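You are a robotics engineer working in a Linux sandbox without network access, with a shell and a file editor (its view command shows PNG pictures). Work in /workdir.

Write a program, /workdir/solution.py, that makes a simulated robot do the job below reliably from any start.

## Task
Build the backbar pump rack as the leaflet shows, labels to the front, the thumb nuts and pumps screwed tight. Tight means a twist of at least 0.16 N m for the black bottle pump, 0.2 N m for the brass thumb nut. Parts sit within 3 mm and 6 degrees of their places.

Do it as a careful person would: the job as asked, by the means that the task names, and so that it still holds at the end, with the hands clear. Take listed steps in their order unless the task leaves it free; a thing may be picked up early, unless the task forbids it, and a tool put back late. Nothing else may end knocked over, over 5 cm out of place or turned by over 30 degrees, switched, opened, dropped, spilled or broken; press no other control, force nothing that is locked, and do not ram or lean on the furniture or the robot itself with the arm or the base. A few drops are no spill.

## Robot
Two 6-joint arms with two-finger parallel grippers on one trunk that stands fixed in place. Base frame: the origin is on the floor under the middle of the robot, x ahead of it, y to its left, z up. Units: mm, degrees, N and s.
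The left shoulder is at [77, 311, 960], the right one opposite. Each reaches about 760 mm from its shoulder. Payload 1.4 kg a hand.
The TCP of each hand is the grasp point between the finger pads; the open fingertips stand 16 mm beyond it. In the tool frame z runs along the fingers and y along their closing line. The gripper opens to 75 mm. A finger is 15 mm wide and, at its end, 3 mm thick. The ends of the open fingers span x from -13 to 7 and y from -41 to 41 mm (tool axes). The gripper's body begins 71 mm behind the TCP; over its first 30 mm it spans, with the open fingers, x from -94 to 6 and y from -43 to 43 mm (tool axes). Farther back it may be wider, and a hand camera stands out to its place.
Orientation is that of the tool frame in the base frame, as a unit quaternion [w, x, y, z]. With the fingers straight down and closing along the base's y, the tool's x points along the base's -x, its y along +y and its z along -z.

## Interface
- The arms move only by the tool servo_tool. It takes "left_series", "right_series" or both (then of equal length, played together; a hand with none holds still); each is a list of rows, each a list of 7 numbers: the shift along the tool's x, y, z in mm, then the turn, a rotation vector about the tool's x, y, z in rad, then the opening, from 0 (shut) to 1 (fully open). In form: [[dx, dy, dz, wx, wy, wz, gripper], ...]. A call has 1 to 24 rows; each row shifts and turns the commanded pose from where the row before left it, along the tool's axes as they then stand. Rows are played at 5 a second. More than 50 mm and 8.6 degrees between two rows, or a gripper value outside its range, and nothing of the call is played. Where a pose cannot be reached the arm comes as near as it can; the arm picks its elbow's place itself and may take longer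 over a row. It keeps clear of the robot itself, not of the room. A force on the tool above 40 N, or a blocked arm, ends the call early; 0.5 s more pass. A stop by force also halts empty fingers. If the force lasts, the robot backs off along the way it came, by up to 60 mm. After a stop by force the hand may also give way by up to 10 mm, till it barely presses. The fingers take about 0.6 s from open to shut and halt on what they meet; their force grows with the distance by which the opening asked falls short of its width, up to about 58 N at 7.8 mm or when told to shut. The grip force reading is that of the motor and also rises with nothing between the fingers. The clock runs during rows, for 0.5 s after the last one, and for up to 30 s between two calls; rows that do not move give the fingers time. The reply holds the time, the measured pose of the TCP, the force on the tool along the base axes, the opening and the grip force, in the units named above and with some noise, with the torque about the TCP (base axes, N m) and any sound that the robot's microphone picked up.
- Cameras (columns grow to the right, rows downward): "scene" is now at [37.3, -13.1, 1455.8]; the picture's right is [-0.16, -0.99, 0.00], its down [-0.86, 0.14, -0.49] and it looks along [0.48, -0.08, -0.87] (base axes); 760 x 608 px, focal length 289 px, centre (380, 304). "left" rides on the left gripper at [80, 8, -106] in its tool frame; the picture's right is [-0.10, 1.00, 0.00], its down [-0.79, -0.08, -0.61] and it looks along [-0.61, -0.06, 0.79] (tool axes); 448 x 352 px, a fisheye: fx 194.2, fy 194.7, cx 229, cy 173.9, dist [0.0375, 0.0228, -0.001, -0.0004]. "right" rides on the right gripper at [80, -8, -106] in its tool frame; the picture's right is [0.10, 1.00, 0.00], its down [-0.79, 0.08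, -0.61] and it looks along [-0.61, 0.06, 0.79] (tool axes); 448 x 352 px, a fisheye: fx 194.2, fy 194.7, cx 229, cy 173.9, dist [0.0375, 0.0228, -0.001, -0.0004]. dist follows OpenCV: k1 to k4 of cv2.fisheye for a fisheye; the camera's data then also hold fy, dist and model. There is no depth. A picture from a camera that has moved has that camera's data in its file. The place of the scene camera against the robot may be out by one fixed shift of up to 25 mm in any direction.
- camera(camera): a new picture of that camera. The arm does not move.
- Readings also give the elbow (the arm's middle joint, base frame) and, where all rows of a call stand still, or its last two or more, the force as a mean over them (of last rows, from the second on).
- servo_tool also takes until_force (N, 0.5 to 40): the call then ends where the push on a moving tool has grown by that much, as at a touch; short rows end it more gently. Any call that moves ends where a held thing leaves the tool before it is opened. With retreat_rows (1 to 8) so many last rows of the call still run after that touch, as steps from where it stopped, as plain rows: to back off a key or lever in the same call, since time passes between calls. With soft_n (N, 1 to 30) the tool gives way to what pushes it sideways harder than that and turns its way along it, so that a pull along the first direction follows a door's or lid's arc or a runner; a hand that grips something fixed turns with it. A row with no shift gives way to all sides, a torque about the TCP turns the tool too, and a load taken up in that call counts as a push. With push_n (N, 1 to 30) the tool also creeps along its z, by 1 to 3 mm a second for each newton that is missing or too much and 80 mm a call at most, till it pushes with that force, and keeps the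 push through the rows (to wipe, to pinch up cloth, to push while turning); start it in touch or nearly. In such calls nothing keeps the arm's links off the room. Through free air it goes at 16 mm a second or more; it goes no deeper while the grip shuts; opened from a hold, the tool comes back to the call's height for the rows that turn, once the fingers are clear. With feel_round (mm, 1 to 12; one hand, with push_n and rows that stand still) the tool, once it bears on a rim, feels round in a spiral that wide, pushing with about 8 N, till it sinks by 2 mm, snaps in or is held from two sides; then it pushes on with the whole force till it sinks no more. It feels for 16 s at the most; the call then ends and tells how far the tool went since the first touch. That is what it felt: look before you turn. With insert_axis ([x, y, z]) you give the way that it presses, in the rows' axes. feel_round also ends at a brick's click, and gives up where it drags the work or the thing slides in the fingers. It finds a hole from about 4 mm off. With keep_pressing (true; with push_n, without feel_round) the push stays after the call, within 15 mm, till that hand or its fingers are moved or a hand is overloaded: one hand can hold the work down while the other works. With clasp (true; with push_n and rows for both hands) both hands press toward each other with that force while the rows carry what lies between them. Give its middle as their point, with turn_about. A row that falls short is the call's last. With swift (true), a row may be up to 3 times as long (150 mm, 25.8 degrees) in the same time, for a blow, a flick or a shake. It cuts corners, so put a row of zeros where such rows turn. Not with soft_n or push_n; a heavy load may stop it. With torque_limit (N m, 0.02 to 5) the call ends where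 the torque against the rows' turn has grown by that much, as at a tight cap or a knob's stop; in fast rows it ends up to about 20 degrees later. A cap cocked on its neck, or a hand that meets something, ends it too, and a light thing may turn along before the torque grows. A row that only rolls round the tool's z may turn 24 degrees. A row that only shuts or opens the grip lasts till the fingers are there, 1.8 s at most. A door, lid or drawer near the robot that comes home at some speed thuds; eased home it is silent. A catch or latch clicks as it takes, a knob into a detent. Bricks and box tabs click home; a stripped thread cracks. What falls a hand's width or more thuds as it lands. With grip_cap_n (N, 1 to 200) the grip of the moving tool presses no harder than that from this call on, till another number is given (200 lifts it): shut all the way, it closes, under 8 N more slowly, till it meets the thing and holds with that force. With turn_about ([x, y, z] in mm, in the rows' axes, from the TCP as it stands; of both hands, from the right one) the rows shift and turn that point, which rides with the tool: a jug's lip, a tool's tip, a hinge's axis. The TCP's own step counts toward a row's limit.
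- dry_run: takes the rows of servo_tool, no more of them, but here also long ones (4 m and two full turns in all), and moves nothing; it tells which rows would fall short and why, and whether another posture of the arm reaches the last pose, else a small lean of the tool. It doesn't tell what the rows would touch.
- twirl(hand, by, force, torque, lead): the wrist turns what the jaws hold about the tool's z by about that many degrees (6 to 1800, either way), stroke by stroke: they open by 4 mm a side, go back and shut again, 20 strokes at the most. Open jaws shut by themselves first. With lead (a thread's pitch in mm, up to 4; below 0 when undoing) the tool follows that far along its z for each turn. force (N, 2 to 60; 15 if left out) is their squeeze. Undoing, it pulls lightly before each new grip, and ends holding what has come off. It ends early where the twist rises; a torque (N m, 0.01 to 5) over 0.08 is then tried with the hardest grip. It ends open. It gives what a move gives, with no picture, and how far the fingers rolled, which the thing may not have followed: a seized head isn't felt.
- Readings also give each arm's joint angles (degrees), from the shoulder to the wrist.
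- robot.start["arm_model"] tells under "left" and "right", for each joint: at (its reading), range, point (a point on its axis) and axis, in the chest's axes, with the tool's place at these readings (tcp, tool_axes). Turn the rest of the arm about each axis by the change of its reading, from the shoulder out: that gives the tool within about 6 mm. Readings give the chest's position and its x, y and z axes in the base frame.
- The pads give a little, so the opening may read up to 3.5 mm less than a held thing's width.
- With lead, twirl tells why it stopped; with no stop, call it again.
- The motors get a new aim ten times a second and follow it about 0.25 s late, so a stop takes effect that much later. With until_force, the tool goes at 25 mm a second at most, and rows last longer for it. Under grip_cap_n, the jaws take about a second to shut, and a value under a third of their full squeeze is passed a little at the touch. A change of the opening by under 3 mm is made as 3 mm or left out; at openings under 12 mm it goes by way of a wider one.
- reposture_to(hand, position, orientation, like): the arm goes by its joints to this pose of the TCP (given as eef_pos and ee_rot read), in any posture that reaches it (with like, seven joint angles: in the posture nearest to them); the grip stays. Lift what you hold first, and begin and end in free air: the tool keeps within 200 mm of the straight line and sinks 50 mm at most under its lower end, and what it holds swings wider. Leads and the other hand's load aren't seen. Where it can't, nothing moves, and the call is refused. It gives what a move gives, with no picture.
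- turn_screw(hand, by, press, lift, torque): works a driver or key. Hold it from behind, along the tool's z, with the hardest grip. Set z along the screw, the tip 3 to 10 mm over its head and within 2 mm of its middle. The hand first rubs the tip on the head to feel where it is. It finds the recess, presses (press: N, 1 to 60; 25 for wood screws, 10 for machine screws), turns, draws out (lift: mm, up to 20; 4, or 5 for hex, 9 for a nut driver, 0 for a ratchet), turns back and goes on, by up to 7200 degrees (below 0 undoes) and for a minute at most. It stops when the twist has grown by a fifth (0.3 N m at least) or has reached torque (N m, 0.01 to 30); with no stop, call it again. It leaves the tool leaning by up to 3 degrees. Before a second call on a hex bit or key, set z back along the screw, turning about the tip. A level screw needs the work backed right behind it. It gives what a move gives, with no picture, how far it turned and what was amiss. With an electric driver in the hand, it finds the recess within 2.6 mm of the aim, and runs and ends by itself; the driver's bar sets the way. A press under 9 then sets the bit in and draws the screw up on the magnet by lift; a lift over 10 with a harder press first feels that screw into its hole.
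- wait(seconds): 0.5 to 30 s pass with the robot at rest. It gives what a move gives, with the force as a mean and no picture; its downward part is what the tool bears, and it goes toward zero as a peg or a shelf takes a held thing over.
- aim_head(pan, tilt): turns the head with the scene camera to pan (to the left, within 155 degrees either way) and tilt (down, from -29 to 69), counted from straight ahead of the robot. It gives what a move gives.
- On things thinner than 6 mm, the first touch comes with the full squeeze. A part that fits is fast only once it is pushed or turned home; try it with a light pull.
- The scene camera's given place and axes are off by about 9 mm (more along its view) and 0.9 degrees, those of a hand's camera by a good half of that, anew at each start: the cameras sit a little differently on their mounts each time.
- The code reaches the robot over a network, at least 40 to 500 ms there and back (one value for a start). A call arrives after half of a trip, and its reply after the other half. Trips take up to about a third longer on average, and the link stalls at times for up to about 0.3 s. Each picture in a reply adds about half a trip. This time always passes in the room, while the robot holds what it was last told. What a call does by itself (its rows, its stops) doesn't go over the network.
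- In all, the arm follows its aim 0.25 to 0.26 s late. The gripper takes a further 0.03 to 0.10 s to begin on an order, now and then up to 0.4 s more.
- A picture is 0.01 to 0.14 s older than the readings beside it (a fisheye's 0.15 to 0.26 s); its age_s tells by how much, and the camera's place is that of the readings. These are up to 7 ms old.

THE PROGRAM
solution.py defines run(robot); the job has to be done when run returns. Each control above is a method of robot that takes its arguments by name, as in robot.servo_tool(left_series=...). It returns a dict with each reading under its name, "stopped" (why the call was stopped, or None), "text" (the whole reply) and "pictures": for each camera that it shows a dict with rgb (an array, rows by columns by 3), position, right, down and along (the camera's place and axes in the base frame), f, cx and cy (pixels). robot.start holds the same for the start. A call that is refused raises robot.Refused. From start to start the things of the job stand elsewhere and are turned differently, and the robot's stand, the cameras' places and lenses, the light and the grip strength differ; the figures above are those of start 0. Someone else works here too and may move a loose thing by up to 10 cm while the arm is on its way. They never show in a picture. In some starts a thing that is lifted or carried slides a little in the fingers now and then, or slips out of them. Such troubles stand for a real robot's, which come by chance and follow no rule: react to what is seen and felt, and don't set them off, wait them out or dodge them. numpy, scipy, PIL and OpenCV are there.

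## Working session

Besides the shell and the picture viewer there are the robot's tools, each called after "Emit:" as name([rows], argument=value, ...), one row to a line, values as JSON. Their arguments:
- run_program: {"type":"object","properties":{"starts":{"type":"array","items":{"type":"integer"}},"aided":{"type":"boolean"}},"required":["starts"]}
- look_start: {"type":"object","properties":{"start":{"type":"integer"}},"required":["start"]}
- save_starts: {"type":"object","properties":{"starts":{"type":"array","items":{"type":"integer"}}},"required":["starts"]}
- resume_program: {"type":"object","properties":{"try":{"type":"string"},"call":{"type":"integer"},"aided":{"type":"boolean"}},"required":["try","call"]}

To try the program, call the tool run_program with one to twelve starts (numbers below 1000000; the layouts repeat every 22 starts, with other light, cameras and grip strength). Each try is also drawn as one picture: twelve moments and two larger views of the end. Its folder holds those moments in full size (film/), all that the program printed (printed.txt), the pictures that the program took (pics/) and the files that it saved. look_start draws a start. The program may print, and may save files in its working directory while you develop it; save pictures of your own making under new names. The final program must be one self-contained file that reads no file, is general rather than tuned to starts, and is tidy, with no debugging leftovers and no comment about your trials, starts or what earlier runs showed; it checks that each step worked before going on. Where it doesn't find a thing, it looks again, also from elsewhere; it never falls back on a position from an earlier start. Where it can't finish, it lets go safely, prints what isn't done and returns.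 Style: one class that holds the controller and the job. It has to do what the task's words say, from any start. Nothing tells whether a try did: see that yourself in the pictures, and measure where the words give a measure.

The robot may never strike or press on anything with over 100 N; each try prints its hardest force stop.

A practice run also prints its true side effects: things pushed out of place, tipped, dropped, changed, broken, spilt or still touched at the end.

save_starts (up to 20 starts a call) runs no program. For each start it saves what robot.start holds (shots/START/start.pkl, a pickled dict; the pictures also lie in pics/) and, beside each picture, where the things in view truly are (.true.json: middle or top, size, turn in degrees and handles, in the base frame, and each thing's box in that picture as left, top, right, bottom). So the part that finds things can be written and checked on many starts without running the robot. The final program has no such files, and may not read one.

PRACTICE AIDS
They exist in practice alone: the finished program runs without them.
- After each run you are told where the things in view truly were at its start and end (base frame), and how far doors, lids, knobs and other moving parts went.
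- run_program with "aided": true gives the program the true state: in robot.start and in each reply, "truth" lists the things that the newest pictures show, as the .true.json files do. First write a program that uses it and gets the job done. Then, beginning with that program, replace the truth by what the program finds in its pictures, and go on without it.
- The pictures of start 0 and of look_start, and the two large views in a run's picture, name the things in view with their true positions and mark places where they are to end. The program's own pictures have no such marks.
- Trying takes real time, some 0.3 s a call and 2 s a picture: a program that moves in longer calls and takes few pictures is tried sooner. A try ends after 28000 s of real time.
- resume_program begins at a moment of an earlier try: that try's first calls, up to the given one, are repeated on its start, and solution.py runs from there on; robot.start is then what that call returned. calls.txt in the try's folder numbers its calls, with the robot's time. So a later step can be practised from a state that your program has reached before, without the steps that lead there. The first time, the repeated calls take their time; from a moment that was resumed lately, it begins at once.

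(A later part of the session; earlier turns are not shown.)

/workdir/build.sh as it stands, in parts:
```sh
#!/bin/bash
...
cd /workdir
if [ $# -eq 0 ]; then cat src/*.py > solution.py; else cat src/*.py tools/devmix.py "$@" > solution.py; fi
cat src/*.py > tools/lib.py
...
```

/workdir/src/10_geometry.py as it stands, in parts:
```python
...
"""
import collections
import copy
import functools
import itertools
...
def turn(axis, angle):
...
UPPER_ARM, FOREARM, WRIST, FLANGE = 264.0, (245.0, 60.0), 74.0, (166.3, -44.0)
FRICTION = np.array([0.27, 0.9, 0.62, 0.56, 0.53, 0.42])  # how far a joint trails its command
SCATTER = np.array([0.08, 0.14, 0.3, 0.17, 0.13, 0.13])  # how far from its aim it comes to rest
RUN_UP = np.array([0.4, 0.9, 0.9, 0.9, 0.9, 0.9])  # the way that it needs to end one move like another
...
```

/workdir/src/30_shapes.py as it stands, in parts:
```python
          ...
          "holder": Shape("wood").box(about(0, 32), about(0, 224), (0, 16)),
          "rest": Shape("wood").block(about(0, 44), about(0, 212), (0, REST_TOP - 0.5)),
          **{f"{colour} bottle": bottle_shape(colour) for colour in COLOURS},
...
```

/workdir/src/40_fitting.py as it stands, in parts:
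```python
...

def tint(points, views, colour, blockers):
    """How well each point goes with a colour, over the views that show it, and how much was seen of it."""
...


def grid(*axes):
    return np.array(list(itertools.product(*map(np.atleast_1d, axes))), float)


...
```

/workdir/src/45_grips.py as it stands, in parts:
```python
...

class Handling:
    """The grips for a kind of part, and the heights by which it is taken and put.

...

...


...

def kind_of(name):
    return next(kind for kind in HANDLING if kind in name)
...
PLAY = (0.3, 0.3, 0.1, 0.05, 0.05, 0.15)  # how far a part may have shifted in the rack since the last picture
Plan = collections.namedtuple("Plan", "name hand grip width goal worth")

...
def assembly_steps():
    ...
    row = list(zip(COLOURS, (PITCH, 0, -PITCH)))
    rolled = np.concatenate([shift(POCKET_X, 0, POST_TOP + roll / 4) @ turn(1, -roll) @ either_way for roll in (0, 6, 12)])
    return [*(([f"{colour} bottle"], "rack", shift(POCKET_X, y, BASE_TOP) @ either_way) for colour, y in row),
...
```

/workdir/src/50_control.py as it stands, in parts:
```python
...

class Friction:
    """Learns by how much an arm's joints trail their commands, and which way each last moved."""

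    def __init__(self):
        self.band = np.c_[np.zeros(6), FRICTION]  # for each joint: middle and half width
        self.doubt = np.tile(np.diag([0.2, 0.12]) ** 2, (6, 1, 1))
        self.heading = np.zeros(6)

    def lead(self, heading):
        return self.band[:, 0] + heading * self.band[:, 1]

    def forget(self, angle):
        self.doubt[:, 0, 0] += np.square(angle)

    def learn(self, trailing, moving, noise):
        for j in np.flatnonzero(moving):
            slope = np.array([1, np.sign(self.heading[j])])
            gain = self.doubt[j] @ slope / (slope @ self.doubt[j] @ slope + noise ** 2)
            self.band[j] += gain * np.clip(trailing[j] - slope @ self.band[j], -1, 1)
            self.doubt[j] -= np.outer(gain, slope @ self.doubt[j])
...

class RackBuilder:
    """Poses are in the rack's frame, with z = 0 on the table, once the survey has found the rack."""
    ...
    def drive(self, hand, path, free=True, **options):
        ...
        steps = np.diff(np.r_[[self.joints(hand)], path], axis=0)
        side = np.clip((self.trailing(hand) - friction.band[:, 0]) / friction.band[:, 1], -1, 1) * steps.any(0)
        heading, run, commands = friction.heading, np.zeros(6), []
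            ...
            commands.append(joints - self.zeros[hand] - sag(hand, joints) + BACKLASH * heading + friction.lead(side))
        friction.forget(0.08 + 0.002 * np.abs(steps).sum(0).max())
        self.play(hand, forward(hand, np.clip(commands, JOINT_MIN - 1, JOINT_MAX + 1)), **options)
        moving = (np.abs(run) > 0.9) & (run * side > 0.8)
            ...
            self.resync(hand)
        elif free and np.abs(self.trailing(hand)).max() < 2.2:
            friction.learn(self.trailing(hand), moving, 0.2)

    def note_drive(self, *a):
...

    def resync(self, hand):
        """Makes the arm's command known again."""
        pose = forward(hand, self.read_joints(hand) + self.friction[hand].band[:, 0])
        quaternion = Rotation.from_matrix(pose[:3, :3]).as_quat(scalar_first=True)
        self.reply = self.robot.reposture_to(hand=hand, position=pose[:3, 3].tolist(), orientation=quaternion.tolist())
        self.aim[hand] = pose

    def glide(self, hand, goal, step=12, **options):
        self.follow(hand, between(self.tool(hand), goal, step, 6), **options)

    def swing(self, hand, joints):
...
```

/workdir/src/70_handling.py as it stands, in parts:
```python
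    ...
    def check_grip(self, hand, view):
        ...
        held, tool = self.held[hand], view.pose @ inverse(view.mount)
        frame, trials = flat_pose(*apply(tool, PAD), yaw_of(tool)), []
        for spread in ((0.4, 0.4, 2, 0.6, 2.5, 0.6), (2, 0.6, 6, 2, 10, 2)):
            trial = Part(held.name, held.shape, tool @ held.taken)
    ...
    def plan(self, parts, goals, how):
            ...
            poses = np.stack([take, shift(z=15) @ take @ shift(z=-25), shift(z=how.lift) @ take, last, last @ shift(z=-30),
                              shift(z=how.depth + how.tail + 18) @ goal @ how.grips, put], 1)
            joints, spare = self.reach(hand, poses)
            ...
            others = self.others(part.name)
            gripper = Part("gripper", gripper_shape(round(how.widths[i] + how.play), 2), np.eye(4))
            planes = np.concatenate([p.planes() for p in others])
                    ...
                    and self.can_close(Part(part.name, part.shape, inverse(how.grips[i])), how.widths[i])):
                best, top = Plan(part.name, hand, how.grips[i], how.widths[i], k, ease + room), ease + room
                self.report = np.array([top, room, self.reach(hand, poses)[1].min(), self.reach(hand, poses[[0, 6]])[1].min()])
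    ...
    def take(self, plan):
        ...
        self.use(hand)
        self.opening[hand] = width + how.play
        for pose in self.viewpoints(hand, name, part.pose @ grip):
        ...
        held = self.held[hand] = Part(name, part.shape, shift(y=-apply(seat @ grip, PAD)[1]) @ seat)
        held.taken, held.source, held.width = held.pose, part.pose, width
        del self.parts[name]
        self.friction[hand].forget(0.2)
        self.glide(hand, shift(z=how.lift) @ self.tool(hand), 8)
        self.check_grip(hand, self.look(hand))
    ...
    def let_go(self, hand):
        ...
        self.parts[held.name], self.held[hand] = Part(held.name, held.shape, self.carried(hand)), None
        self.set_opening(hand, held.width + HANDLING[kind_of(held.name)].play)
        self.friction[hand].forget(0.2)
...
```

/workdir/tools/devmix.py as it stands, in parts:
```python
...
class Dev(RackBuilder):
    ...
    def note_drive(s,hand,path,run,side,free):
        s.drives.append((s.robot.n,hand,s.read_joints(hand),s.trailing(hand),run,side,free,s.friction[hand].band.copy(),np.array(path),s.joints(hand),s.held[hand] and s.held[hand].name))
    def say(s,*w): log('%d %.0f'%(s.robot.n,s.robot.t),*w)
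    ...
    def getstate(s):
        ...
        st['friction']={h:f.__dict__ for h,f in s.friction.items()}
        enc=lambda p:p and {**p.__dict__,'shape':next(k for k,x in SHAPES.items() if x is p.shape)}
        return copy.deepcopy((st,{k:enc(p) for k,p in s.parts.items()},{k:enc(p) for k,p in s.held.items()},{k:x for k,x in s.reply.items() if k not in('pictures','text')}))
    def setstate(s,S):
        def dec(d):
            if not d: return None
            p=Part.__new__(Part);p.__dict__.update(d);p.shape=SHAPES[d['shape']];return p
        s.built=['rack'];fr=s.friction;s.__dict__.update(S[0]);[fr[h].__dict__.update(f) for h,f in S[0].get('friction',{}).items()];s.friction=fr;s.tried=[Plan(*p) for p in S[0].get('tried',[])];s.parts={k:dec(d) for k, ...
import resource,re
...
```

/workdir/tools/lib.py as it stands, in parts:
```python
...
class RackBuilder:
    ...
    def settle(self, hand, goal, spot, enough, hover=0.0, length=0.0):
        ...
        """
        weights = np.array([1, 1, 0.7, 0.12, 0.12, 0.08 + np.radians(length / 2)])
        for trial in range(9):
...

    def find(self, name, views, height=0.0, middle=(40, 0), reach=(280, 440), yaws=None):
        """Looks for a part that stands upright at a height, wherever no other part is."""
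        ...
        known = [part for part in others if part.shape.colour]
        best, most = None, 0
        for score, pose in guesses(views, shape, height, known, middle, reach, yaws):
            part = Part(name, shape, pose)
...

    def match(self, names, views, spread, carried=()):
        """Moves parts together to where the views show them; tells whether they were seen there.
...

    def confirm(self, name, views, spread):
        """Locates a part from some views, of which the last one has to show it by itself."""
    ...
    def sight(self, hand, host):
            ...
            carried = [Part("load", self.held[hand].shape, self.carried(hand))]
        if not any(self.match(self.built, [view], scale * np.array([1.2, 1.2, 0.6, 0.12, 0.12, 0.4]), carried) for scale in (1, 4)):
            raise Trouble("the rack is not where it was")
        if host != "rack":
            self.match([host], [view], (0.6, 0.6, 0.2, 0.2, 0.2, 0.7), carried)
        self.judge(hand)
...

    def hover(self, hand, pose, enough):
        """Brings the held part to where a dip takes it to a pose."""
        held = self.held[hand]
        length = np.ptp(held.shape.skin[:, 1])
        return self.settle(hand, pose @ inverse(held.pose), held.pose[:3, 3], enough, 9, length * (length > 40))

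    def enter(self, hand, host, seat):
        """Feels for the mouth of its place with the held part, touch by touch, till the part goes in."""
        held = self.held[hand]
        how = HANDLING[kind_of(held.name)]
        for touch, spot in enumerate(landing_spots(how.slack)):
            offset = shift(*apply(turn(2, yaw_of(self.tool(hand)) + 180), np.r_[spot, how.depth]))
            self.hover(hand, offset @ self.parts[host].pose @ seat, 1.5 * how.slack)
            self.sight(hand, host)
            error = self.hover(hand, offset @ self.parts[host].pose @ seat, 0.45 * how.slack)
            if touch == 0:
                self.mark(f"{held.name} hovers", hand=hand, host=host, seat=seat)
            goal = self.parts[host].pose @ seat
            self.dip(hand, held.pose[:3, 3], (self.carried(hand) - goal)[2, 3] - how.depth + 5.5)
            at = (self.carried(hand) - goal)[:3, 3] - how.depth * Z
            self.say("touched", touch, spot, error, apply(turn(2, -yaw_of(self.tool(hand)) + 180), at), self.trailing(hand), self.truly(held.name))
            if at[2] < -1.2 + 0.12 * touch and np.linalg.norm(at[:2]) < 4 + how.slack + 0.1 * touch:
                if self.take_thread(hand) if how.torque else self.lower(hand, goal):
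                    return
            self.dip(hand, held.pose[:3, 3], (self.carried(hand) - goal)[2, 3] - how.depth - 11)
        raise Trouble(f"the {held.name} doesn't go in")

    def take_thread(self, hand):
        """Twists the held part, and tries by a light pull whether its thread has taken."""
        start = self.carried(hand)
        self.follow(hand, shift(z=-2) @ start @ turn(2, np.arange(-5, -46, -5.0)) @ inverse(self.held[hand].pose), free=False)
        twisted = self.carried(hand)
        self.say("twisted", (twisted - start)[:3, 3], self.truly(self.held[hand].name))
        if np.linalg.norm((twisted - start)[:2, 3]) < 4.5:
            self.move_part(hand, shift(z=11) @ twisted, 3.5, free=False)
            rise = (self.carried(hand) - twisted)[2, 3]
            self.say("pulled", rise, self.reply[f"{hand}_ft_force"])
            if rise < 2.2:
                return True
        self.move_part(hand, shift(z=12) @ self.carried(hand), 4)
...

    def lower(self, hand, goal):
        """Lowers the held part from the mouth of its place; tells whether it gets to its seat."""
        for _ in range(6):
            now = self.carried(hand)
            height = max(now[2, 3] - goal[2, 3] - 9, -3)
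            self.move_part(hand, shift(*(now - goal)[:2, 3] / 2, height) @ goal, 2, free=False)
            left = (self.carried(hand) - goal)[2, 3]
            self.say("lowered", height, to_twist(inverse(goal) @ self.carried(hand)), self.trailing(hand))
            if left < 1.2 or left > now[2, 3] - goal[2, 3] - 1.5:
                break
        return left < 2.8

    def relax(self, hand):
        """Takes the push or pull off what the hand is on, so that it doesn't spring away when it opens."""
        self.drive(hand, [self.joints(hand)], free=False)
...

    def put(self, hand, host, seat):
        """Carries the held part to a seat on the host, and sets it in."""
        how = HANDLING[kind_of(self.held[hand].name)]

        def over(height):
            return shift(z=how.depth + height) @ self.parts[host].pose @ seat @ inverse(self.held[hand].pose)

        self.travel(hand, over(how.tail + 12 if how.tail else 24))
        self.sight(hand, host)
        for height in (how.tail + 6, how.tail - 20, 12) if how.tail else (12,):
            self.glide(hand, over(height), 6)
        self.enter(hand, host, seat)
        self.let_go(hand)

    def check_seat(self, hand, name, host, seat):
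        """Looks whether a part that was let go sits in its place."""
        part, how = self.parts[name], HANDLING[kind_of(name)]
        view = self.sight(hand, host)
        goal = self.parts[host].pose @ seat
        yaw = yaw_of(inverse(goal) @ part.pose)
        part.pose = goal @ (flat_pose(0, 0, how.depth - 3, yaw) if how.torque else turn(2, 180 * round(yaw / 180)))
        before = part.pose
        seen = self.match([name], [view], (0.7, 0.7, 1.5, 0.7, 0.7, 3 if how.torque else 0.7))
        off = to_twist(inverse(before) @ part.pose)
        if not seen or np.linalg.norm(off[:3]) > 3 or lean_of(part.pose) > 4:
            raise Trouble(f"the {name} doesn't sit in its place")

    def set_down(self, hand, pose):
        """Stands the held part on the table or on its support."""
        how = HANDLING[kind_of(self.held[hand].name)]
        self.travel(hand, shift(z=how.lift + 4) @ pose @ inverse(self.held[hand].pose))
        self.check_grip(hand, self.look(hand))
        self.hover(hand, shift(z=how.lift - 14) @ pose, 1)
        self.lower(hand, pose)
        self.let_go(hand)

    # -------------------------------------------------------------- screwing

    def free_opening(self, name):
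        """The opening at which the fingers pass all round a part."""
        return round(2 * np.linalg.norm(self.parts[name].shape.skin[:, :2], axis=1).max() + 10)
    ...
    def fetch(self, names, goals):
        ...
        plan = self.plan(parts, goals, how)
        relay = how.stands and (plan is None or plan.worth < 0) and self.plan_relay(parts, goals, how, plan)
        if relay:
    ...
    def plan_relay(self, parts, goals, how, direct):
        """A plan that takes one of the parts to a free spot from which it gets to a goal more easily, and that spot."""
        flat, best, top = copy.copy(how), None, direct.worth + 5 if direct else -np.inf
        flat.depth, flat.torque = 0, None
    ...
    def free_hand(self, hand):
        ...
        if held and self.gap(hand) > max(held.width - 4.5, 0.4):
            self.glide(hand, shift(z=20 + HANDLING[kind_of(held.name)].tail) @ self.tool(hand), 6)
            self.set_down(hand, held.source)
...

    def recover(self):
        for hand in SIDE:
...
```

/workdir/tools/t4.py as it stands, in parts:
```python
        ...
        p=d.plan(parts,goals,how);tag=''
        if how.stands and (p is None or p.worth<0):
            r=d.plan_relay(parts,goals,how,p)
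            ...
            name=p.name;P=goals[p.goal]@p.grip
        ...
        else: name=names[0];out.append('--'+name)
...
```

```bash
cd /workdir; cp -r src /tmp/src_032; python3 - <<'E'
import re
def sub(f,a,b,n=1):
    s=open(f).read();assert s.count(a)>=1,(f,a);assert n==0 or s.count(a)==n,(f,a,s.count(a));open(f,'w').write(s.replace(a,b))
def cut(f,a,b,new):
    s=open(f).read();i=s.index(a);j=s.index(b,i);open(f,'w').write(s[:i]+new+s[j:])
g='src/10_geometry.py'
sub(g,"FRICTION = np.array([0.27, 0.9, 0.62, 0.56, 0.53, 0.42])  # how far a joint trails its command\n",
"FRICTION = np.array([(-0.27, -1.0, -0.75, -0.5, -0.5, -0.4),  # how far a joint trails its command, going back\n                     (0.27, 0.78, 0.3, 0.55, 0.5, 0.42)])  # and forth\n")
cut('src/40_fitting.py','def tint(','def grid(','')
c='src/50_control.py'
cut(c,'class Friction:','class RackBuilder:','''class Friction:
    """Learns by how much an arm's joints trail their commands, and which way each last moved."""

    def __init__(self):
        self.edges, self.heading = FRICTION.copy(), np.zeros(6)

    def lead(self, side):
        """The command's lead for joints on the verge of going back (side -1) or forth (1), or in between."""
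        return self.edges[0] + (side + 1) / 2 * (self.edges[1] - self.edges[0])

    def side(self, trailing):
        return np.clip(2 * (trailing - self.edges[0]) / np.maximum(self.edges[1] - self.edges[0], 0.2) - 1, -1, 1)

    def learn(self, trailing, moving):
        miss = np.clip(trailing - self.lead(self.heading), -0.6, 0.6) * moving
        self.edges = np.clip(self.edges + miss * (0.2 + np.outer([-0.1, 0.1], self.heading)), FRICTION - 0.6, FRICTION + 0.6)


''')
sub(c,"np.clip((self.trailing(hand) - friction.band[:, 0]) / friction.band[:, 1], -1, 1) * steps.any(0)","friction.side(self.trailing(hand)) * steps.any(0)")
sub(c,"        friction.forget(0.08 + 0.002 * np.abs(steps).sum(0).max())\n","")
sub(c,'''        elif free and np.abs(self.trailing(hand)).max() < 2.2:
            friction.learn(self.trailing(hand), moving, 0.2)
''','''        elif free and np.abs(self.trailing(hand)).max() > 3.5:
            self.resync(hand)
            raise Trouble(f"something holds the {hand} arm up")
        elif free:
            friction.learn(self.trailing(hand), moving)
''')
cut(c,'    def resync(','    def glide(','''    def resync(self, hand):
        """Makes the arm's command known again."""
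        for joints in (self.read_joints(hand) + self.friction[hand].lead(0), self.read_joints(hand)):
            pose = self.aim[hand] = forward(hand, np.clip(joints, JOINT_MIN, JOINT_MAX))
            quaternion = Rotation.from_matrix(pose[:3, :3]).as_quat(scalar_first=True)
            with contextlib.suppress(self.robot.Refused):
                self.reply = self.robot.reposture_to(hand=hand, position=pose[:3, 3].tolist(), orientation=quaternion.tolist())
                return

''')
sub(g,"import collections\n","import collections\nimport contextlib\n")
sub('src/70_handling.py',"        self.friction[hand].forget(0.2)\n","",2)
sub('tools/devmix.py',"s.friction[hand].band.copy()","s.friction[hand].edges.copy()")

r='src/45_grips.py'
cut(r,'class Handling:','def kind_of(','''# A point of a part for the middle of the pads, the azimuths of the tool, the part's width there, how much
# wider the fingers open, a penalty, and by how much the whole hand leans about the part's y.
Hold = collections.namedtuple("Hold", "point azimuths width play penalty lean", defaults=(0, 0))


class Handling:
    """The grips for a kind of part, and the heights by which it is taken and put.

    lift takes the part clear of where it lies, depth is the way from the mouth of its place to its seat, and
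    slack its room in that mouth. over is the height of what else it passes above the mouth, tail how far it
    reaches below its origin, fall how far above its seat it may be let go, and aside how far it has to be
    drawn back for the camera to see past it.
    """

    def __init__(self, holds, lift, depth, slack, force, tilt=42, past=0.0, stands=True,
                 over=0.0, tail=0.0, fall=2.8, aside=0.0, torque=None, pitch=None):
        self.lift, self.depth, self.slack, self.force, self.stands = lift, depth, slack, force, stands
        self.over, self.tail, self.fall, self.aside, self.torque, self.pitch = over, tail, fall, aside, torque, pitch
        rows = np.array([(*hold.point, azimuth, angle, *hold[2:]) for hold in holds for azimuth in hold.azimuths for angle in TILTS])
        x, y, z, azimuths, tilts, self.widths, plays, penalties, leans = rows.T
        self.grips = shift(x, y, z) @ turn(1, leans) @ turn(2, azimuths) @ shift(past) @ pointing(0, tilts) @ shift(*-PAD)
        self.openings, self.penalties = self.widths + plays, penalties + ((tilts - tilt) / 17) ** 2


ALONG = (-90, 90)
HANDLING = {
    "bottle": Handling([Hold((0, 0, 112), ROUND, 23, 22), Hold((0, 0, 112), ROUND, 23, 9, 6)],
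                       30, BLOCK_TOP - BASE_TOP, 1.5, 45, past=4),
    "keeper": Handling([Hold((0, y, 7.2 - abs(lean) / 7), ALONG, 40, 12, abs(y) / 25 + abs(lean) / 10, lean)
                        for y in (-108, -36, 0, 36, 108) for lean in (-15, -8, 0, 8, 15)],
                       25, STUD_TOP - POST_TOP, 1.1, 50, tilt=35, stands=False,
                       over=BASE_TOP + NECK_TOP - STUD_TOP, fall=7, aside=50),
    "nut": Handling([Hold((0, 0, 12.5), ROUND, 25.5, 16)], 25, STUD_TOP - POST_TOP - PLATE, 1.0, 50, torque=0.32, pitch=1),
    "pump": Handling([Hold((0, 0, 13.2), ROUND, 32, 16)], TUBE + 12, BASE_TOP + NECK_TOP - COLLAR_SEAT, 1.2, 45,
                     past=2, stands=False, tail=TUBE, torque=0.27, pitch=3),
    "pan": Handling([Hold((0, side * 98.5, 14.7), (0, 180), 2.5, 9, 3) for side in (-1, 1)]
                    + [Hold((side * 23.2, y, 14.7), ALONG, 2.5, 9, abs(y) / 40) for side in (-1, 1) for y in (-60, -30, 0, 30, 60)]
                    + [Hold((0, y, 14.7), ALONG, 49, 9, abs(y) / 40 - 2) for y in (-70, -40, 0, 40, 70)], 25, 9, 1.7, 40),
    "grate": Handling([Hold((0, 0, 22.5), ROUND, 12.4, 16)], 25, 13.6, 1.7, 40),
    "tag": Handling([Hold((0, 0, 27), (0,), 50, 12), Hold((0, 0, 27), ALONG, 5, 12, 5)], 25, RAIL_TOP - BASE_TOP, 0.8, 25, stands=False),
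}


''')
sub(r,'"name hand grip width goal worth"','"name hand grip width opening goal worth"')
sub(r,"for roll in (0, 6, 12)","for roll in (0, 6)")
sub('src/30_shapes.py','''"rest": Shape("wood").block(about(0, 44), about(0, 212), (0, REST_TOP - 0.5)),''','''"rest": Shape("wood").block(about(0, 46), about(-95, 14), (0, REST_TOP - 0.5)).block(about(0, 46), about(95, 14), (0, REST_TOP - 0.5)),''')
h='src/70_handling.py'
sub(h,"gripper_shape(round(how.widths[i] + how.play), 2)","gripper_shape(round(how.openings[i]), 2)")
sub(h,"Plan(part.name, hand, how.grips[i], how.widths[i], k, ease + room)","Plan(part.name, hand, how.grips[i], how.widths[i], how.openings[i], k, ease + room)")
sub(h,"shift(z=how.depth + how.tail + 18) @ goal","shift(z=how.depth + how.over + how.tail + 18) @ goal")
sub(h,"self.opening[hand] = width + how.play","self.opening[hand] = plan.opening")
sub(h,"held.taken, held.source, held.width = held.pose, part.pose, width","held.taken, held.source, held.width, held.opening = held.pose, part.pose, width, plan.opening")
sub(h,"held.width + HANDLING[kind_of(held.name)].play)","held.opening)")
sub(h,'''        frame, trials = flat_pose(*apply(tool, PAD), yaw_of(tool)), []
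''','''        frame, trials = flat_pose(*apply(tool, PAD), yaw_of(tool @ turn(2, 90)) + 90), []
''')
E
grep -n "rest" src/*.py | cut -c1-120; cd tools; cat > k10.py <<'E'
from o1 import *
L=load('032_start2');d=dev(L,'step 3')
V=[v for v in L['views'] if v.call in (148,150,153,156)]
K=d.parts['keeper'].pose
ims=[]
for v in V:
  for y in (-95,95):
    im,pj=pin(v,apply(K,[0,y,-5]),size=330,span=130);im=gamma(im,.7)
    lines(im,pj,boxl((-23,y-7,-14+4.2),(23,y+7,0),K));ims.append(im)
sheet(ims,4)
E
cd ..; ./build.sh; cd tools; rm -f ../v/a.png; python3 k10.py
```

```text
src/10_geometry.py:101:SCATTER = np.array([0.08, 0.14, 0.3, 0.17, 0.13, 0.13])  # how far from its aim it comes to rest
src/10_geometry.py:149:    rest = turn(2, -yaw) @ turn(1, -pitch) @ local
src/10_geometry.py:150:    roll = -side * np.degrees(np.arctan2(rest[..., 2, 1], rest[..., 1, 1]))
src/30_shapes.py:177:          "rest": Shape("wood").block(about(0, 46), about(-95, 14), (0, REST_TOP - 0.5)).block(abou
src/60_survey.py:91:        self.parts["rest"] = Part("rest", SHAPES["rest"], keeper.pose @ shift(z=-REST_TOP))
src/60_survey.py:105:            if name not in ("rest", "rack", *tags):Traceback (most recent call last):
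  File "/workdir/tools/k10.py", line 2, in <module>
    L=load('032_start2');d=dev(L,'step 3')
                           ~~~^^^^^^^^^^^^
  File "/workdir/tools/o1.py", line 4, in dev
    d=Dev.__new__(Dev);d.friction={h:Friction() for h in SIDE};d.setstate(L['marks'][mark][1] if mark else L['state']);return d
                                                               ~~~~~~~~~~^^^^^^^^^^^^^^^^^^^^^^^^^^^^^^^^^^^^^^^^^^^^^
  File "<string>", line 82, in setstate
TypeError: Plan.__new__() missing 1 required positional argument: 'worth'
```

View /workdir/v/a.png

```text
The path /workdir/v/a.png does not exist. Please provide a valid path.
```

```bash
cd /workdir/tools; sed -i "s/s.tried=\[Plan(\*p) for p in S\[0\].get('tried',\[\])\]/s.tried=[Plan(*p) for p in S[0].get('tried',[]) if len(p)==len(Plan._fields)]/" devmix.py; rm -f ../v/a.png; python3 k10.py
```

```text
(no output)
```

View /workdir/v/a.png

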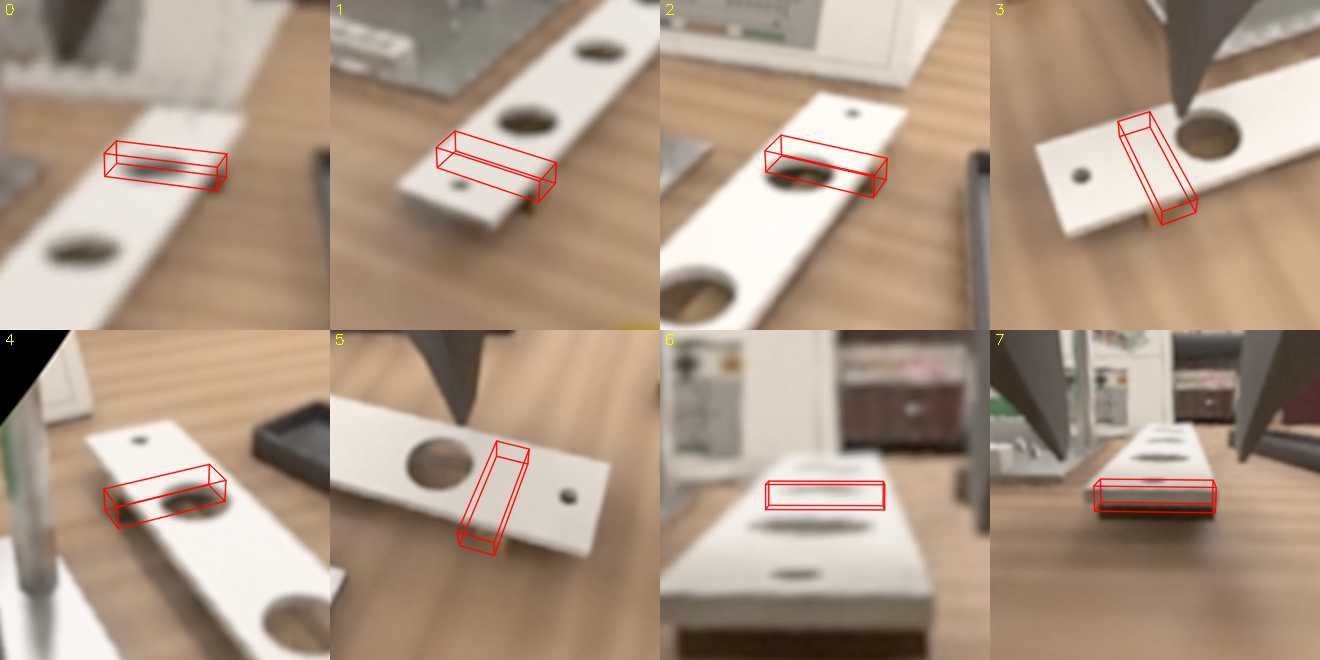

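```bash
cd /workdir; cat > tools/ed.py <<'E'
def sub(f,a,b,n=1):
    f='/workdir/'+f;s=open(f).read();assert s.count(a)>=1,(f,a);assert n==0 or s.count(a)==n,(f,a,s.count(a));open(f,'w').write(s.replace(a,b))
def cut(f,a,b,new):
    f='/workdir/'+f;s=open(f).read();i=s.index(a);j=s.index(b,i) if b else len(s);open(f,'w').write(s[:i]+new+s[j:])
G,CAM,SH,FI,GR,C,SU,H,J=('src/'+n+'.py' for n in '10_geometry 20_camera 30_shapes 40_fitting 45_grips 50_control 60_survey 70_handling 80_job'.split())
E
cd tools; python3 - <<'E'
from ed import *
sub(SH,'''"rest": Shape("wood").block(about(0, 46), about(-95, 14), (0, REST_TOP - 0.5)).block(about(0, 46), about(95, 14), (0, REST_TOP - 0.5)),''',
'''"rest": Shape("wood").block((-23, 23), (-107, -93), (0, REST_TOP)).block((-23, 23), (93, 107), (0, REST_TOP)),''')
sub(GR,"aside=50","aside=65")
sub(C,"weights = np.array([1, 1, 0.7, 0.12, 0.12, 0.08 + np.radians(length / 2)])","weights = np.array([1, 1, 0.7, 0.12, 0.12, 0.08]) + np.radians(length) * np.array([0, 0, 0, 0.1, 0, 0.5])")
cut(H,"    def match(","    def confirm(",'''    def match(self, names, views, *spreads, carried=()):
        """Moves parts together to where the views show them; tells whether they were seen there.

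        All but the first may also shift a little by themselves. A later spread is tried if the fit is poor.
        """
        best, top = [], 0.3
        for k, spread in enumerate(spreads):
            trials, shots = [copy_of(self.parts[name]) for name in names], [copy.copy(view) for view in views]
            loose = ([(trials, trials[0].pose, spread)] + [([trial], trial.pose, PLAY) for trial in trials[1:]]
                     + [([view], shift(*view.pose[:3, 3]), JITTER) for view in shots if len(views) > 1])
            share, count, doubt = fit(loose, trials, shots, self.blockers(*names) + list(carried))
            self.say("match", names[0], len(views), share, count.sum(), to_twist(inverse(self.parts[names[0]].pose) @ trials[0].pose), doubt[:3])
            score = share @ count / max(count.sum(), 10) - 0.08 * k
            if score > top:
                best, top = trials, score
            if top > 0.55:
                break
        for trial in best:
            self.parts[trial.name].pose = trial.pose
        return bool(best)

''')
sub(H,'''        if not any(self.match(self.built, [view], scale * np.array([1.2, 1.2, 0.6, 0.12, 0.12, 0.4]), carried) for scale in (1, 4)):
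''','''        if not self.match(self.built, [view], (1.2, 1.2, 0.6, 0.12, 0.12, 0.4), (5, 5, 2, 0.3, 0.3, 1.6), carried=carried):
''')
sub(H,"(0.6, 0.6, 0.2, 0.2, 0.2, 0.7), carried)","(0.6, 0.6, 0.2, 0.2, 0.2, 0.7), carried=carried)")
cut(H,"    def hover(","    def take_thread(",'''    def hover(self, hand, pose, enough):
        """Brings the held part to where a dip takes it to a pose."""
        held = self.held[hand]
        length = np.ptp(held.shape.skin[:, 1])
        return self.settle(hand, pose @ inverse(held.pose), held.pose[:3, 3], enough, 9 + held.how.over, length * (length > 40))

    def enter(self, hand, host, seat):
        """Feels for the mouth of its place with the held part, touch by touch, till the part goes in."""
        held, how = self.held[hand], self.held[hand].how

        def past_mouth():
            return (self.carried(hand) - self.parts[host].pose @ seat)[:3, 3] - how.depth * Z

        for touch, spot in enumerate(landing_spots(how.slack)):
            offset = shift(*apply(turn(2, yaw_of(self.tool(hand) @ turn(2, 90)) - 90), np.r_[spot, how.depth]))
            self.hover(hand, offset @ self.parts[host].pose @ seat, 1.5 * how.slack)
            self.sight(hand, host)
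            goal = self.parts[host].pose @ seat
            error = self.hover(hand, offset @ goal, 0.45 * how.slack)
            if touch == 0:
                self.mark(f"{held.name} hovers", hand=hand, host=host, seat=seat)
            for _ in range(2):
                self.dip(hand, held.pose[:3, 3], past_mouth()[2] + 5.5)
                if past_mouth()[2] < -2 or self.trailing(hand)[1] > 1.1:
                    break
            at = past_mouth()
            self.say("touched", touch, spot, error, apply(turn(2, -yaw_of(self.tool(hand) @ turn(2, 90)) + 90), at), self.trailing(hand), self.truly(held.name))
            if at[2] < -1.2 + 0.12 * touch and np.linalg.norm(at[:2]) < 4 + how.slack + 0.1 * touch:
                if self.take_thread(hand) if how.torque else self.lower(hand, goal):
                    self.say("entered", touch, apply(turn(2, -yaw_of(self.tool(hand) @ turn(2, 90)) + 90), past_mouth()))
                    return
                if not how.torque:
                    self.move_part(hand, shift(z=how.depth + how.over + 3) @ goal, free=False)
            for _ in range(3):
                if past_mouth()[2] < how.over + 5:
                    self.dip(hand, held.pose[:3, 3], past_mouth()[2] - how.over - 11)
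        raise Trouble(f"the {held.name} doesn't go in")

''')
cut(H,"    def lower(","    def relax(",'''    def lower(self, hand, goal):
        """Lowers the held part from the mouth of its place; tells whether it gets to its seat."""
        stalls, fall = 0, self.held[hand].how.fall
        for _ in range(8):
            off = (self.carried(hand) - goal)[:3, 3]
            self.move_part(hand, shift(*off[:2] / 2, max(off[2] - 9, -3)) @ goal, 2, free=False)
            left = (self.carried(hand) - goal)[2, 3]
            self.say("lowered", to_twist(inverse(goal) @ self.carried(hand)), self.trailing(hand))
            stalls = (stalls + 1) * (left > off[2] - 1.5)
            if left < 1.2 or stalls > (left > fall):
                break
        return left < fall

''')
sub(H,"held.taken, held.source, held.width, held.opening = held.pose, part.pose, width, plan.opening","held.taken, held.source, held.how, held.width, held.opening = held.pose, part.pose, how, width, plan.opening")
cut(H,"    def put(","    # -------------------------------------------------------------- screwing",'''    def put(self, hand, host, seat):
        """Carries the held part to a seat on the host, and sets it in."""
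        how = self.held[hand].how

        def over(height):
            return shift(z=how.depth + how.over + height) @ self.parts[host].pose @ seat @ inverse(self.held[hand].pose)

        self.travel(hand, shift(-how.aside) @ over(how.tail + 12 if how.tail else 24))
        self.sight(hand, host)
        if how.aside:
            self.travel(hand, over(22))
        for height in (how.tail + 6, how.tail - 20, 12) if how.tail else (12,):
            self.glide(hand, over(height), 6)
        self.enter(hand, host, seat)
        self.let_go(hand)

    def check_seat(self, hand, name, host, seat):
        """Looks whether a part that was let go sits in its place."""
        part, how = self.parts[name], HANDLING[kind_of(name)]
        goal = self.parts[host].pose @ seat
        yaw = yaw_of(inverse(goal) @ part.pose)
        seat = seat @ (flat_pose(0, 0, how.depth - 3, yaw) if how.torque else turn(2, 180 * round(yaw / 180)))
        part.pose = self.parts[host].pose @ seat
        view = self.sight(hand, host)
        part.pose = self.parts[host].pose @ seat
        seen = self.match([name], [view], (0.7, 0.7, 1.5, 0.7, 0.7, 3 if how.torque else 0.7), (2, 2, 4, 2.5, 2.5, 3))
        off = to_twist(inverse(self.parts[host].pose @ seat) @ part.pose)
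        if not seen or np.linalg.norm(off[:3]) > 3 or lean_of(part.pose) > 5:
            raise Trouble(f"the {name} doesn't sit in its place")

    def set_down(self, hand, pose):
        """Stands the held part on the table or on its support."""
        held = self.held[hand]
        self.travel(hand, shift(z=held.how.lift + 4) @ pose @ inverse(held.pose))
        self.check_grip(hand, self.look(hand))
        self.hover(hand, shift(z=held.how.lift - held.how.over - 14) @ pose, 1)
        if not any(self.lower(hand, pose) for _ in range(2)):
            raise Trouble(f"the {held.name} can't be set down")
        self.let_go(hand)
        part = self.parts[held.name]
        part.pose = flat_pose(*part.pose[:2, 3], pose[2, 3], yaw_of(part.pose))

''')
sub(J,"(plan is None or plan.worth < 0)","(plan is None or plan.worth < -3)")
sub(J,"direct.worth + 5","direct.worth + 6")
sub(J,"HANDLING[kind_of(held.name)].tail) @","held.how.tail) @")
cut(J,"    def recover(",None,'''    def find_again(self, names, views, heights):
        """Looks for a part round where it was; the other parts named have gone with it."""
        old, riders = self.parts[names[0]].pose, [self.parts.pop(name) for name in names[1:]]
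        for height, reach in itertools.product(heights, (140, 260)):
            with contextlib.suppress(Trouble):
                self.find(names[0], views, height, old[:2, 3], (reach, reach), least=0.06)
                self.lost.discard(names[0])
                break
        for rider in riders:
            rider.pose, self.parts[rider.name] = self.parts[names[0]].pose @ inverse(old) @ rider.pose, rider

    def recover(self):
        for hand in SIDE:
            self.free_hand(hand)
        views = [view for hand in SIDE for view in self.take_tour(hand)]
        if not self.match(self.built, views, (3, 3, 1, 0.1, 0.1, 1)):
            self.find_again(self.built, views, [0])
        for name in [n for n in self.parts if n not in self.built and any(kind in n for kind in HANDLING)]:
            if name in self.lost or not self.match([name], views, (2, 2, 1, 0.2, 0.2, 2)):
                self.find_again([name], views, [0] if name in self.lost else [self.parts[name].pose[2, 3], 0])
''')
sub(SU,"reach=(280, 440), yaws=None):","reach=(280, 440), yaws=None, least=0.0):")
sub(SU,"best, most = None, 0\n","best, most = None, least\n")
sub('tools/devmix.py',"enc=lambda p:p and {**p.__dict__,","enc=lambda p:p and {**p.__dict__,'how':None,")
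sub('tools/devmix.py',"p.shape=SHAPES[d['shape']];return p","p.shape=SHAPES[d['shape']];p.how=next((HANDLING[k] for k in HANDLING if k in p.name),None);return p")
sub('tools/t4.py',"p.worth<0","p.worth<-3")
sub('tools/t4.py',"('y%d r%d'%(P[1,3],lean_of(seats[p.goal]))","('y%d r%d L%d'%(P[1,3],lean_of(seats[p.goal]),abs(np.degrees(np.arcsin(p.grip[2,1]))).round())")
E
cd ..; ./build.sh; cd tools; python3 t4.py 0 1 2 3 4 5 6 7 8 9 10 > /tmp/t4a.txt 2>&1 & python3 t4.py 11 12 13 14 15 16 17 18 19 20 21 > /tmp/t4b.txt 2>&1; wait; cat /tmp/t4a.txt /tmp/t4b.txt | awk '{print $1,$2,$3,$4,$5,$6,$7,$8,$9,$10, "...", $(NF-3),$(NF-2),$(NF-1),$NF}'
```

```text
0 575 l-45/55(8,10,76) l-15/60(7,10,62) RELAY-23,0:r-15/50(8,10,65) r78/52(-5,6,27)y-42 r0 L15 l0/45(5,8,40)Sl13/55 r38/45(7,8,70)Sr19/65 ... l0/30(7,9,48) r0/30(7,10,47) l0/45(6,9,34)w50 3
1 475 l-68/40(9,10,83) l-15/40(8,10,52) l-53/45(7,10,49) r77/26(4,9,54)y-39 r6 L0 r60/45(5,8,41)Sl19/40 r75/35(6,8,58)Sr19/25 ... l0/30(6,9,35) r0/30(6,10,36) l0/30(4,9,24)w50 4
2 525 l45/65(2,10,35) l-45/45(9,10,76) l-8/50(7,10,45) r82/46(-1,8,34)y-41 r0 L8 l-8/50(3,8,21)Sl19/40 r53/40(7,8,77)Sr19/65 ... l0/30(7,9,54) l0/30(6,9,39) l0/30(6,9,40)w50 5
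3 525 l-52/60(5,10,37) l-45/45(8,10,76) l-68/45(1,9,16) r82/46(-1,8,34)y-41 r0 L8 l15/45(3,8,19)Sl19/40 r53/40(7,8,73)Sr19/65 ... l0/30(6,9,37) r0/30(7,10,48) l0/30(6,9,40)w50 4
4 525 l15/40(9,10,86) l-38/45(9,10,86) l-45/45(8,10,66) l-83/40(-1,9,25)y41 r6 L0 l0/45(2,8,19)Sl19/40 r45/40(7,8,71)Sr18/60 ... l0/30(6,9,41) r0/30(6,10,39) l0/30(7,9,49)w50 5
5 575 l-8/50(7,10,60) l-8/65(4,9,31) r30/55(7,10,47) r78/52(-5,6,27)y-42 r0 L15 RELAY-68,200:l0/50(7,8,76)Sl13/55 r38/45(7,8,71)Sr19/65 ... l0/30(7,9,45) r0/30(7,10,55) r0/30(6,9,37)w50 11
6 525 l-30/35(8,10,80) l-22/45(8,10,78) l-15/45(7,10,63) l-83/40(-1,9,24)y41 r6 L0 l22/45(4,8,26)Sl19/40 r45/40(7,8,71)Sr18/60 ... l0/30(7,9,47) r0/30(6,10,39) l0/30(7,9,49)w50 4
7 575 l-30/45(8,10,78) l22/60(2,10,22) l-15/55(7,10,62) l-79/51(-6,7,26)y42 r6 L8 l0/45(5,8,32)Sl16/40 r45/50(7,8,64)Sr17/65 ... l0/30(7,9,59) l0/35(7,10,39) l0/30(7,9,56)w50 3
8 525 l-7/40(9,10,81) l-30/45(8,10,73) l-38/50(7,10,62) r82/46(-1,8,34)y-41 r0 L8 l-8/50(4,8,29)Sl19/40 r53/40(7,8,77)Sr19/65 ... l0/30(7,9,52) r0/30(6,10,38) l0/30(6,9,40)w50 5
9 525 l-30/45(8,10,67) l-38/50(6,10,47) r-15/45(8,10,53) r55/25(0,6,53)y-38 r0 L15 r53/50(6,8,49)Sl15/40 r22/35(7,8,83)Sr19/55 ... r0/30(6,9,40) r0/30(7,9,58) r0/30(5,9,27)w50 5
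10 525 l23/65(2,10,32) l-52/50(6,10,39) r-45/50(6,10,47) r55/25(0,6,53)y-38 r0 L15 r60/50(6,8,57)Sl15/40 r30/35(7,8,78)Sr19/55 ... l0/30(6,9,42) r0/30(6,10,36) r0/20(3,10,25)w50 5
11 525 l45/70(0,10,28) l-23/40(8,10,59) l-7/50(7,10,45) r82/46(-1,8,34)y-41 r0 L8 l15/45(5,8,42)Sl19/40 r37/40(8,8,82)Sr19/65 ... l0/30(6,9,43) r0/30(6,10,41) l0/30(6,9,40)w50 5
12 475 l-38/50(8,10,69) l-60/35(8,10,82) l-53/40(8,10,64) l-90/35(2,7,26)y4 r0 L0 l15/45(4,8,32)Sl19/30 r68/35(7,8,72)Sr19/50 ... l0/30(6,9,38) r0/30(5,10,30) l0/30(6,9,40)w50 6
13 525 l-60/45(8,10,81) RELAY-23,45:l-38/45(9,10,76) l-45/50(7,10,61) r82/46(-1,8,34)y-41 r0 L8 l7/45(3,8,22)Sl19/40 r37/40(7,8,83)Sr19/65 ... l0/30(6,9,44) r0/30(7,10,44) l0/30(6,9,40)w50 10
14 525 l-60/45(9,10,81) l-53/60(6,10,42) l-30/50(7,10,57) r82/46(-1,8,34)y-41 r0 L8 l7/50(3,8,20)Sl19/40 r45/40(7,8,76)Sr19/65 ... l0/30(7,9,44) r0/30(5,10,32) l0/30(6,9,40)w50 4
15 475 l0/35(8,10,87) l-68/40(9,10,89) l-38/50(8,10,63) l-90/25(2,9,19)y39 r0 L0 l0/50(4,8,29)Sl19/30 r67/35(7,8,73)Sr19/50 ... l0/20(4,10,29) r0/30(5,9,29) l0/30(6,9,35)w50 6
16 475 l-60/35(9,10,102) l7/40(8,10,66) l-60/40(8,10,71) l-90/25(3,9,25)y39 r0 L0 l8/50(2,8,24)Sl19/30 r60/35(7,8,72)Sr19/50 ... l0/30(6,9,44) l0/30(5,9,30) l0/30(6,9,40)w50 7
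17 525 l-15/45(9,10,72) l-53/50(6,10,42) l-38/50(6,10,32) r82/46(0,8,45)y-41 r0 L8 r60/50(5,8,34)Sl17/40 r38/35(7,8,76)Sr19/60 ... l0/30(6,9,43) r0/30(7,10,44) l0/40(4,9,28)w50 4
18 487 r38/75(1,8,56) r30/50(9,10,81) r-23/40(9,10,107) r90/30(6,8,77)y-3 r0 L0 r52/35(6,8,57)Sr19/50 r75/30(6,9,44)Sr19/25 ... r0/30(8,9,102) r0/30(8,10,68) r0/30(8,9,81)w50 5
19 525 l-45/35(8,10,81) l7/40(9,10,83) l-15/45(9,10,73) l-77/26(1,9,27)y39 r6 L0 l38/45(5,8,40)Sl19/40 r52/45(6,8,66)Sr17/70 ... l0/30(8,9,61) l0/30(7,10,43) l0/30(7,9,59)w50 4
20 525 l7/40(9,10,100) l-53/45(9,10,98) l-45/60(7,10,60) l-77/26(1,9,27)y39 r6 L0 l15/45(5,8,40)Sl19/40 r52/45(7,8,64)Sr17/70 ... l0/30(7,9,57) l0/30(6,10,39) l0/30(7,9,59)w50 4
21 525 l15/55(5,10,45) r0/50(8,10,55) r45/65(5,10,47) r55/25(0,6,53)y-38 r0 L15 r60/50(6,8,57)Sl15/40 r38/35(7,8,87)Sr19/55 ... l0/30(7,9,48) r0/35(7,10,47) r0/30(4,9,26)w50 4
```

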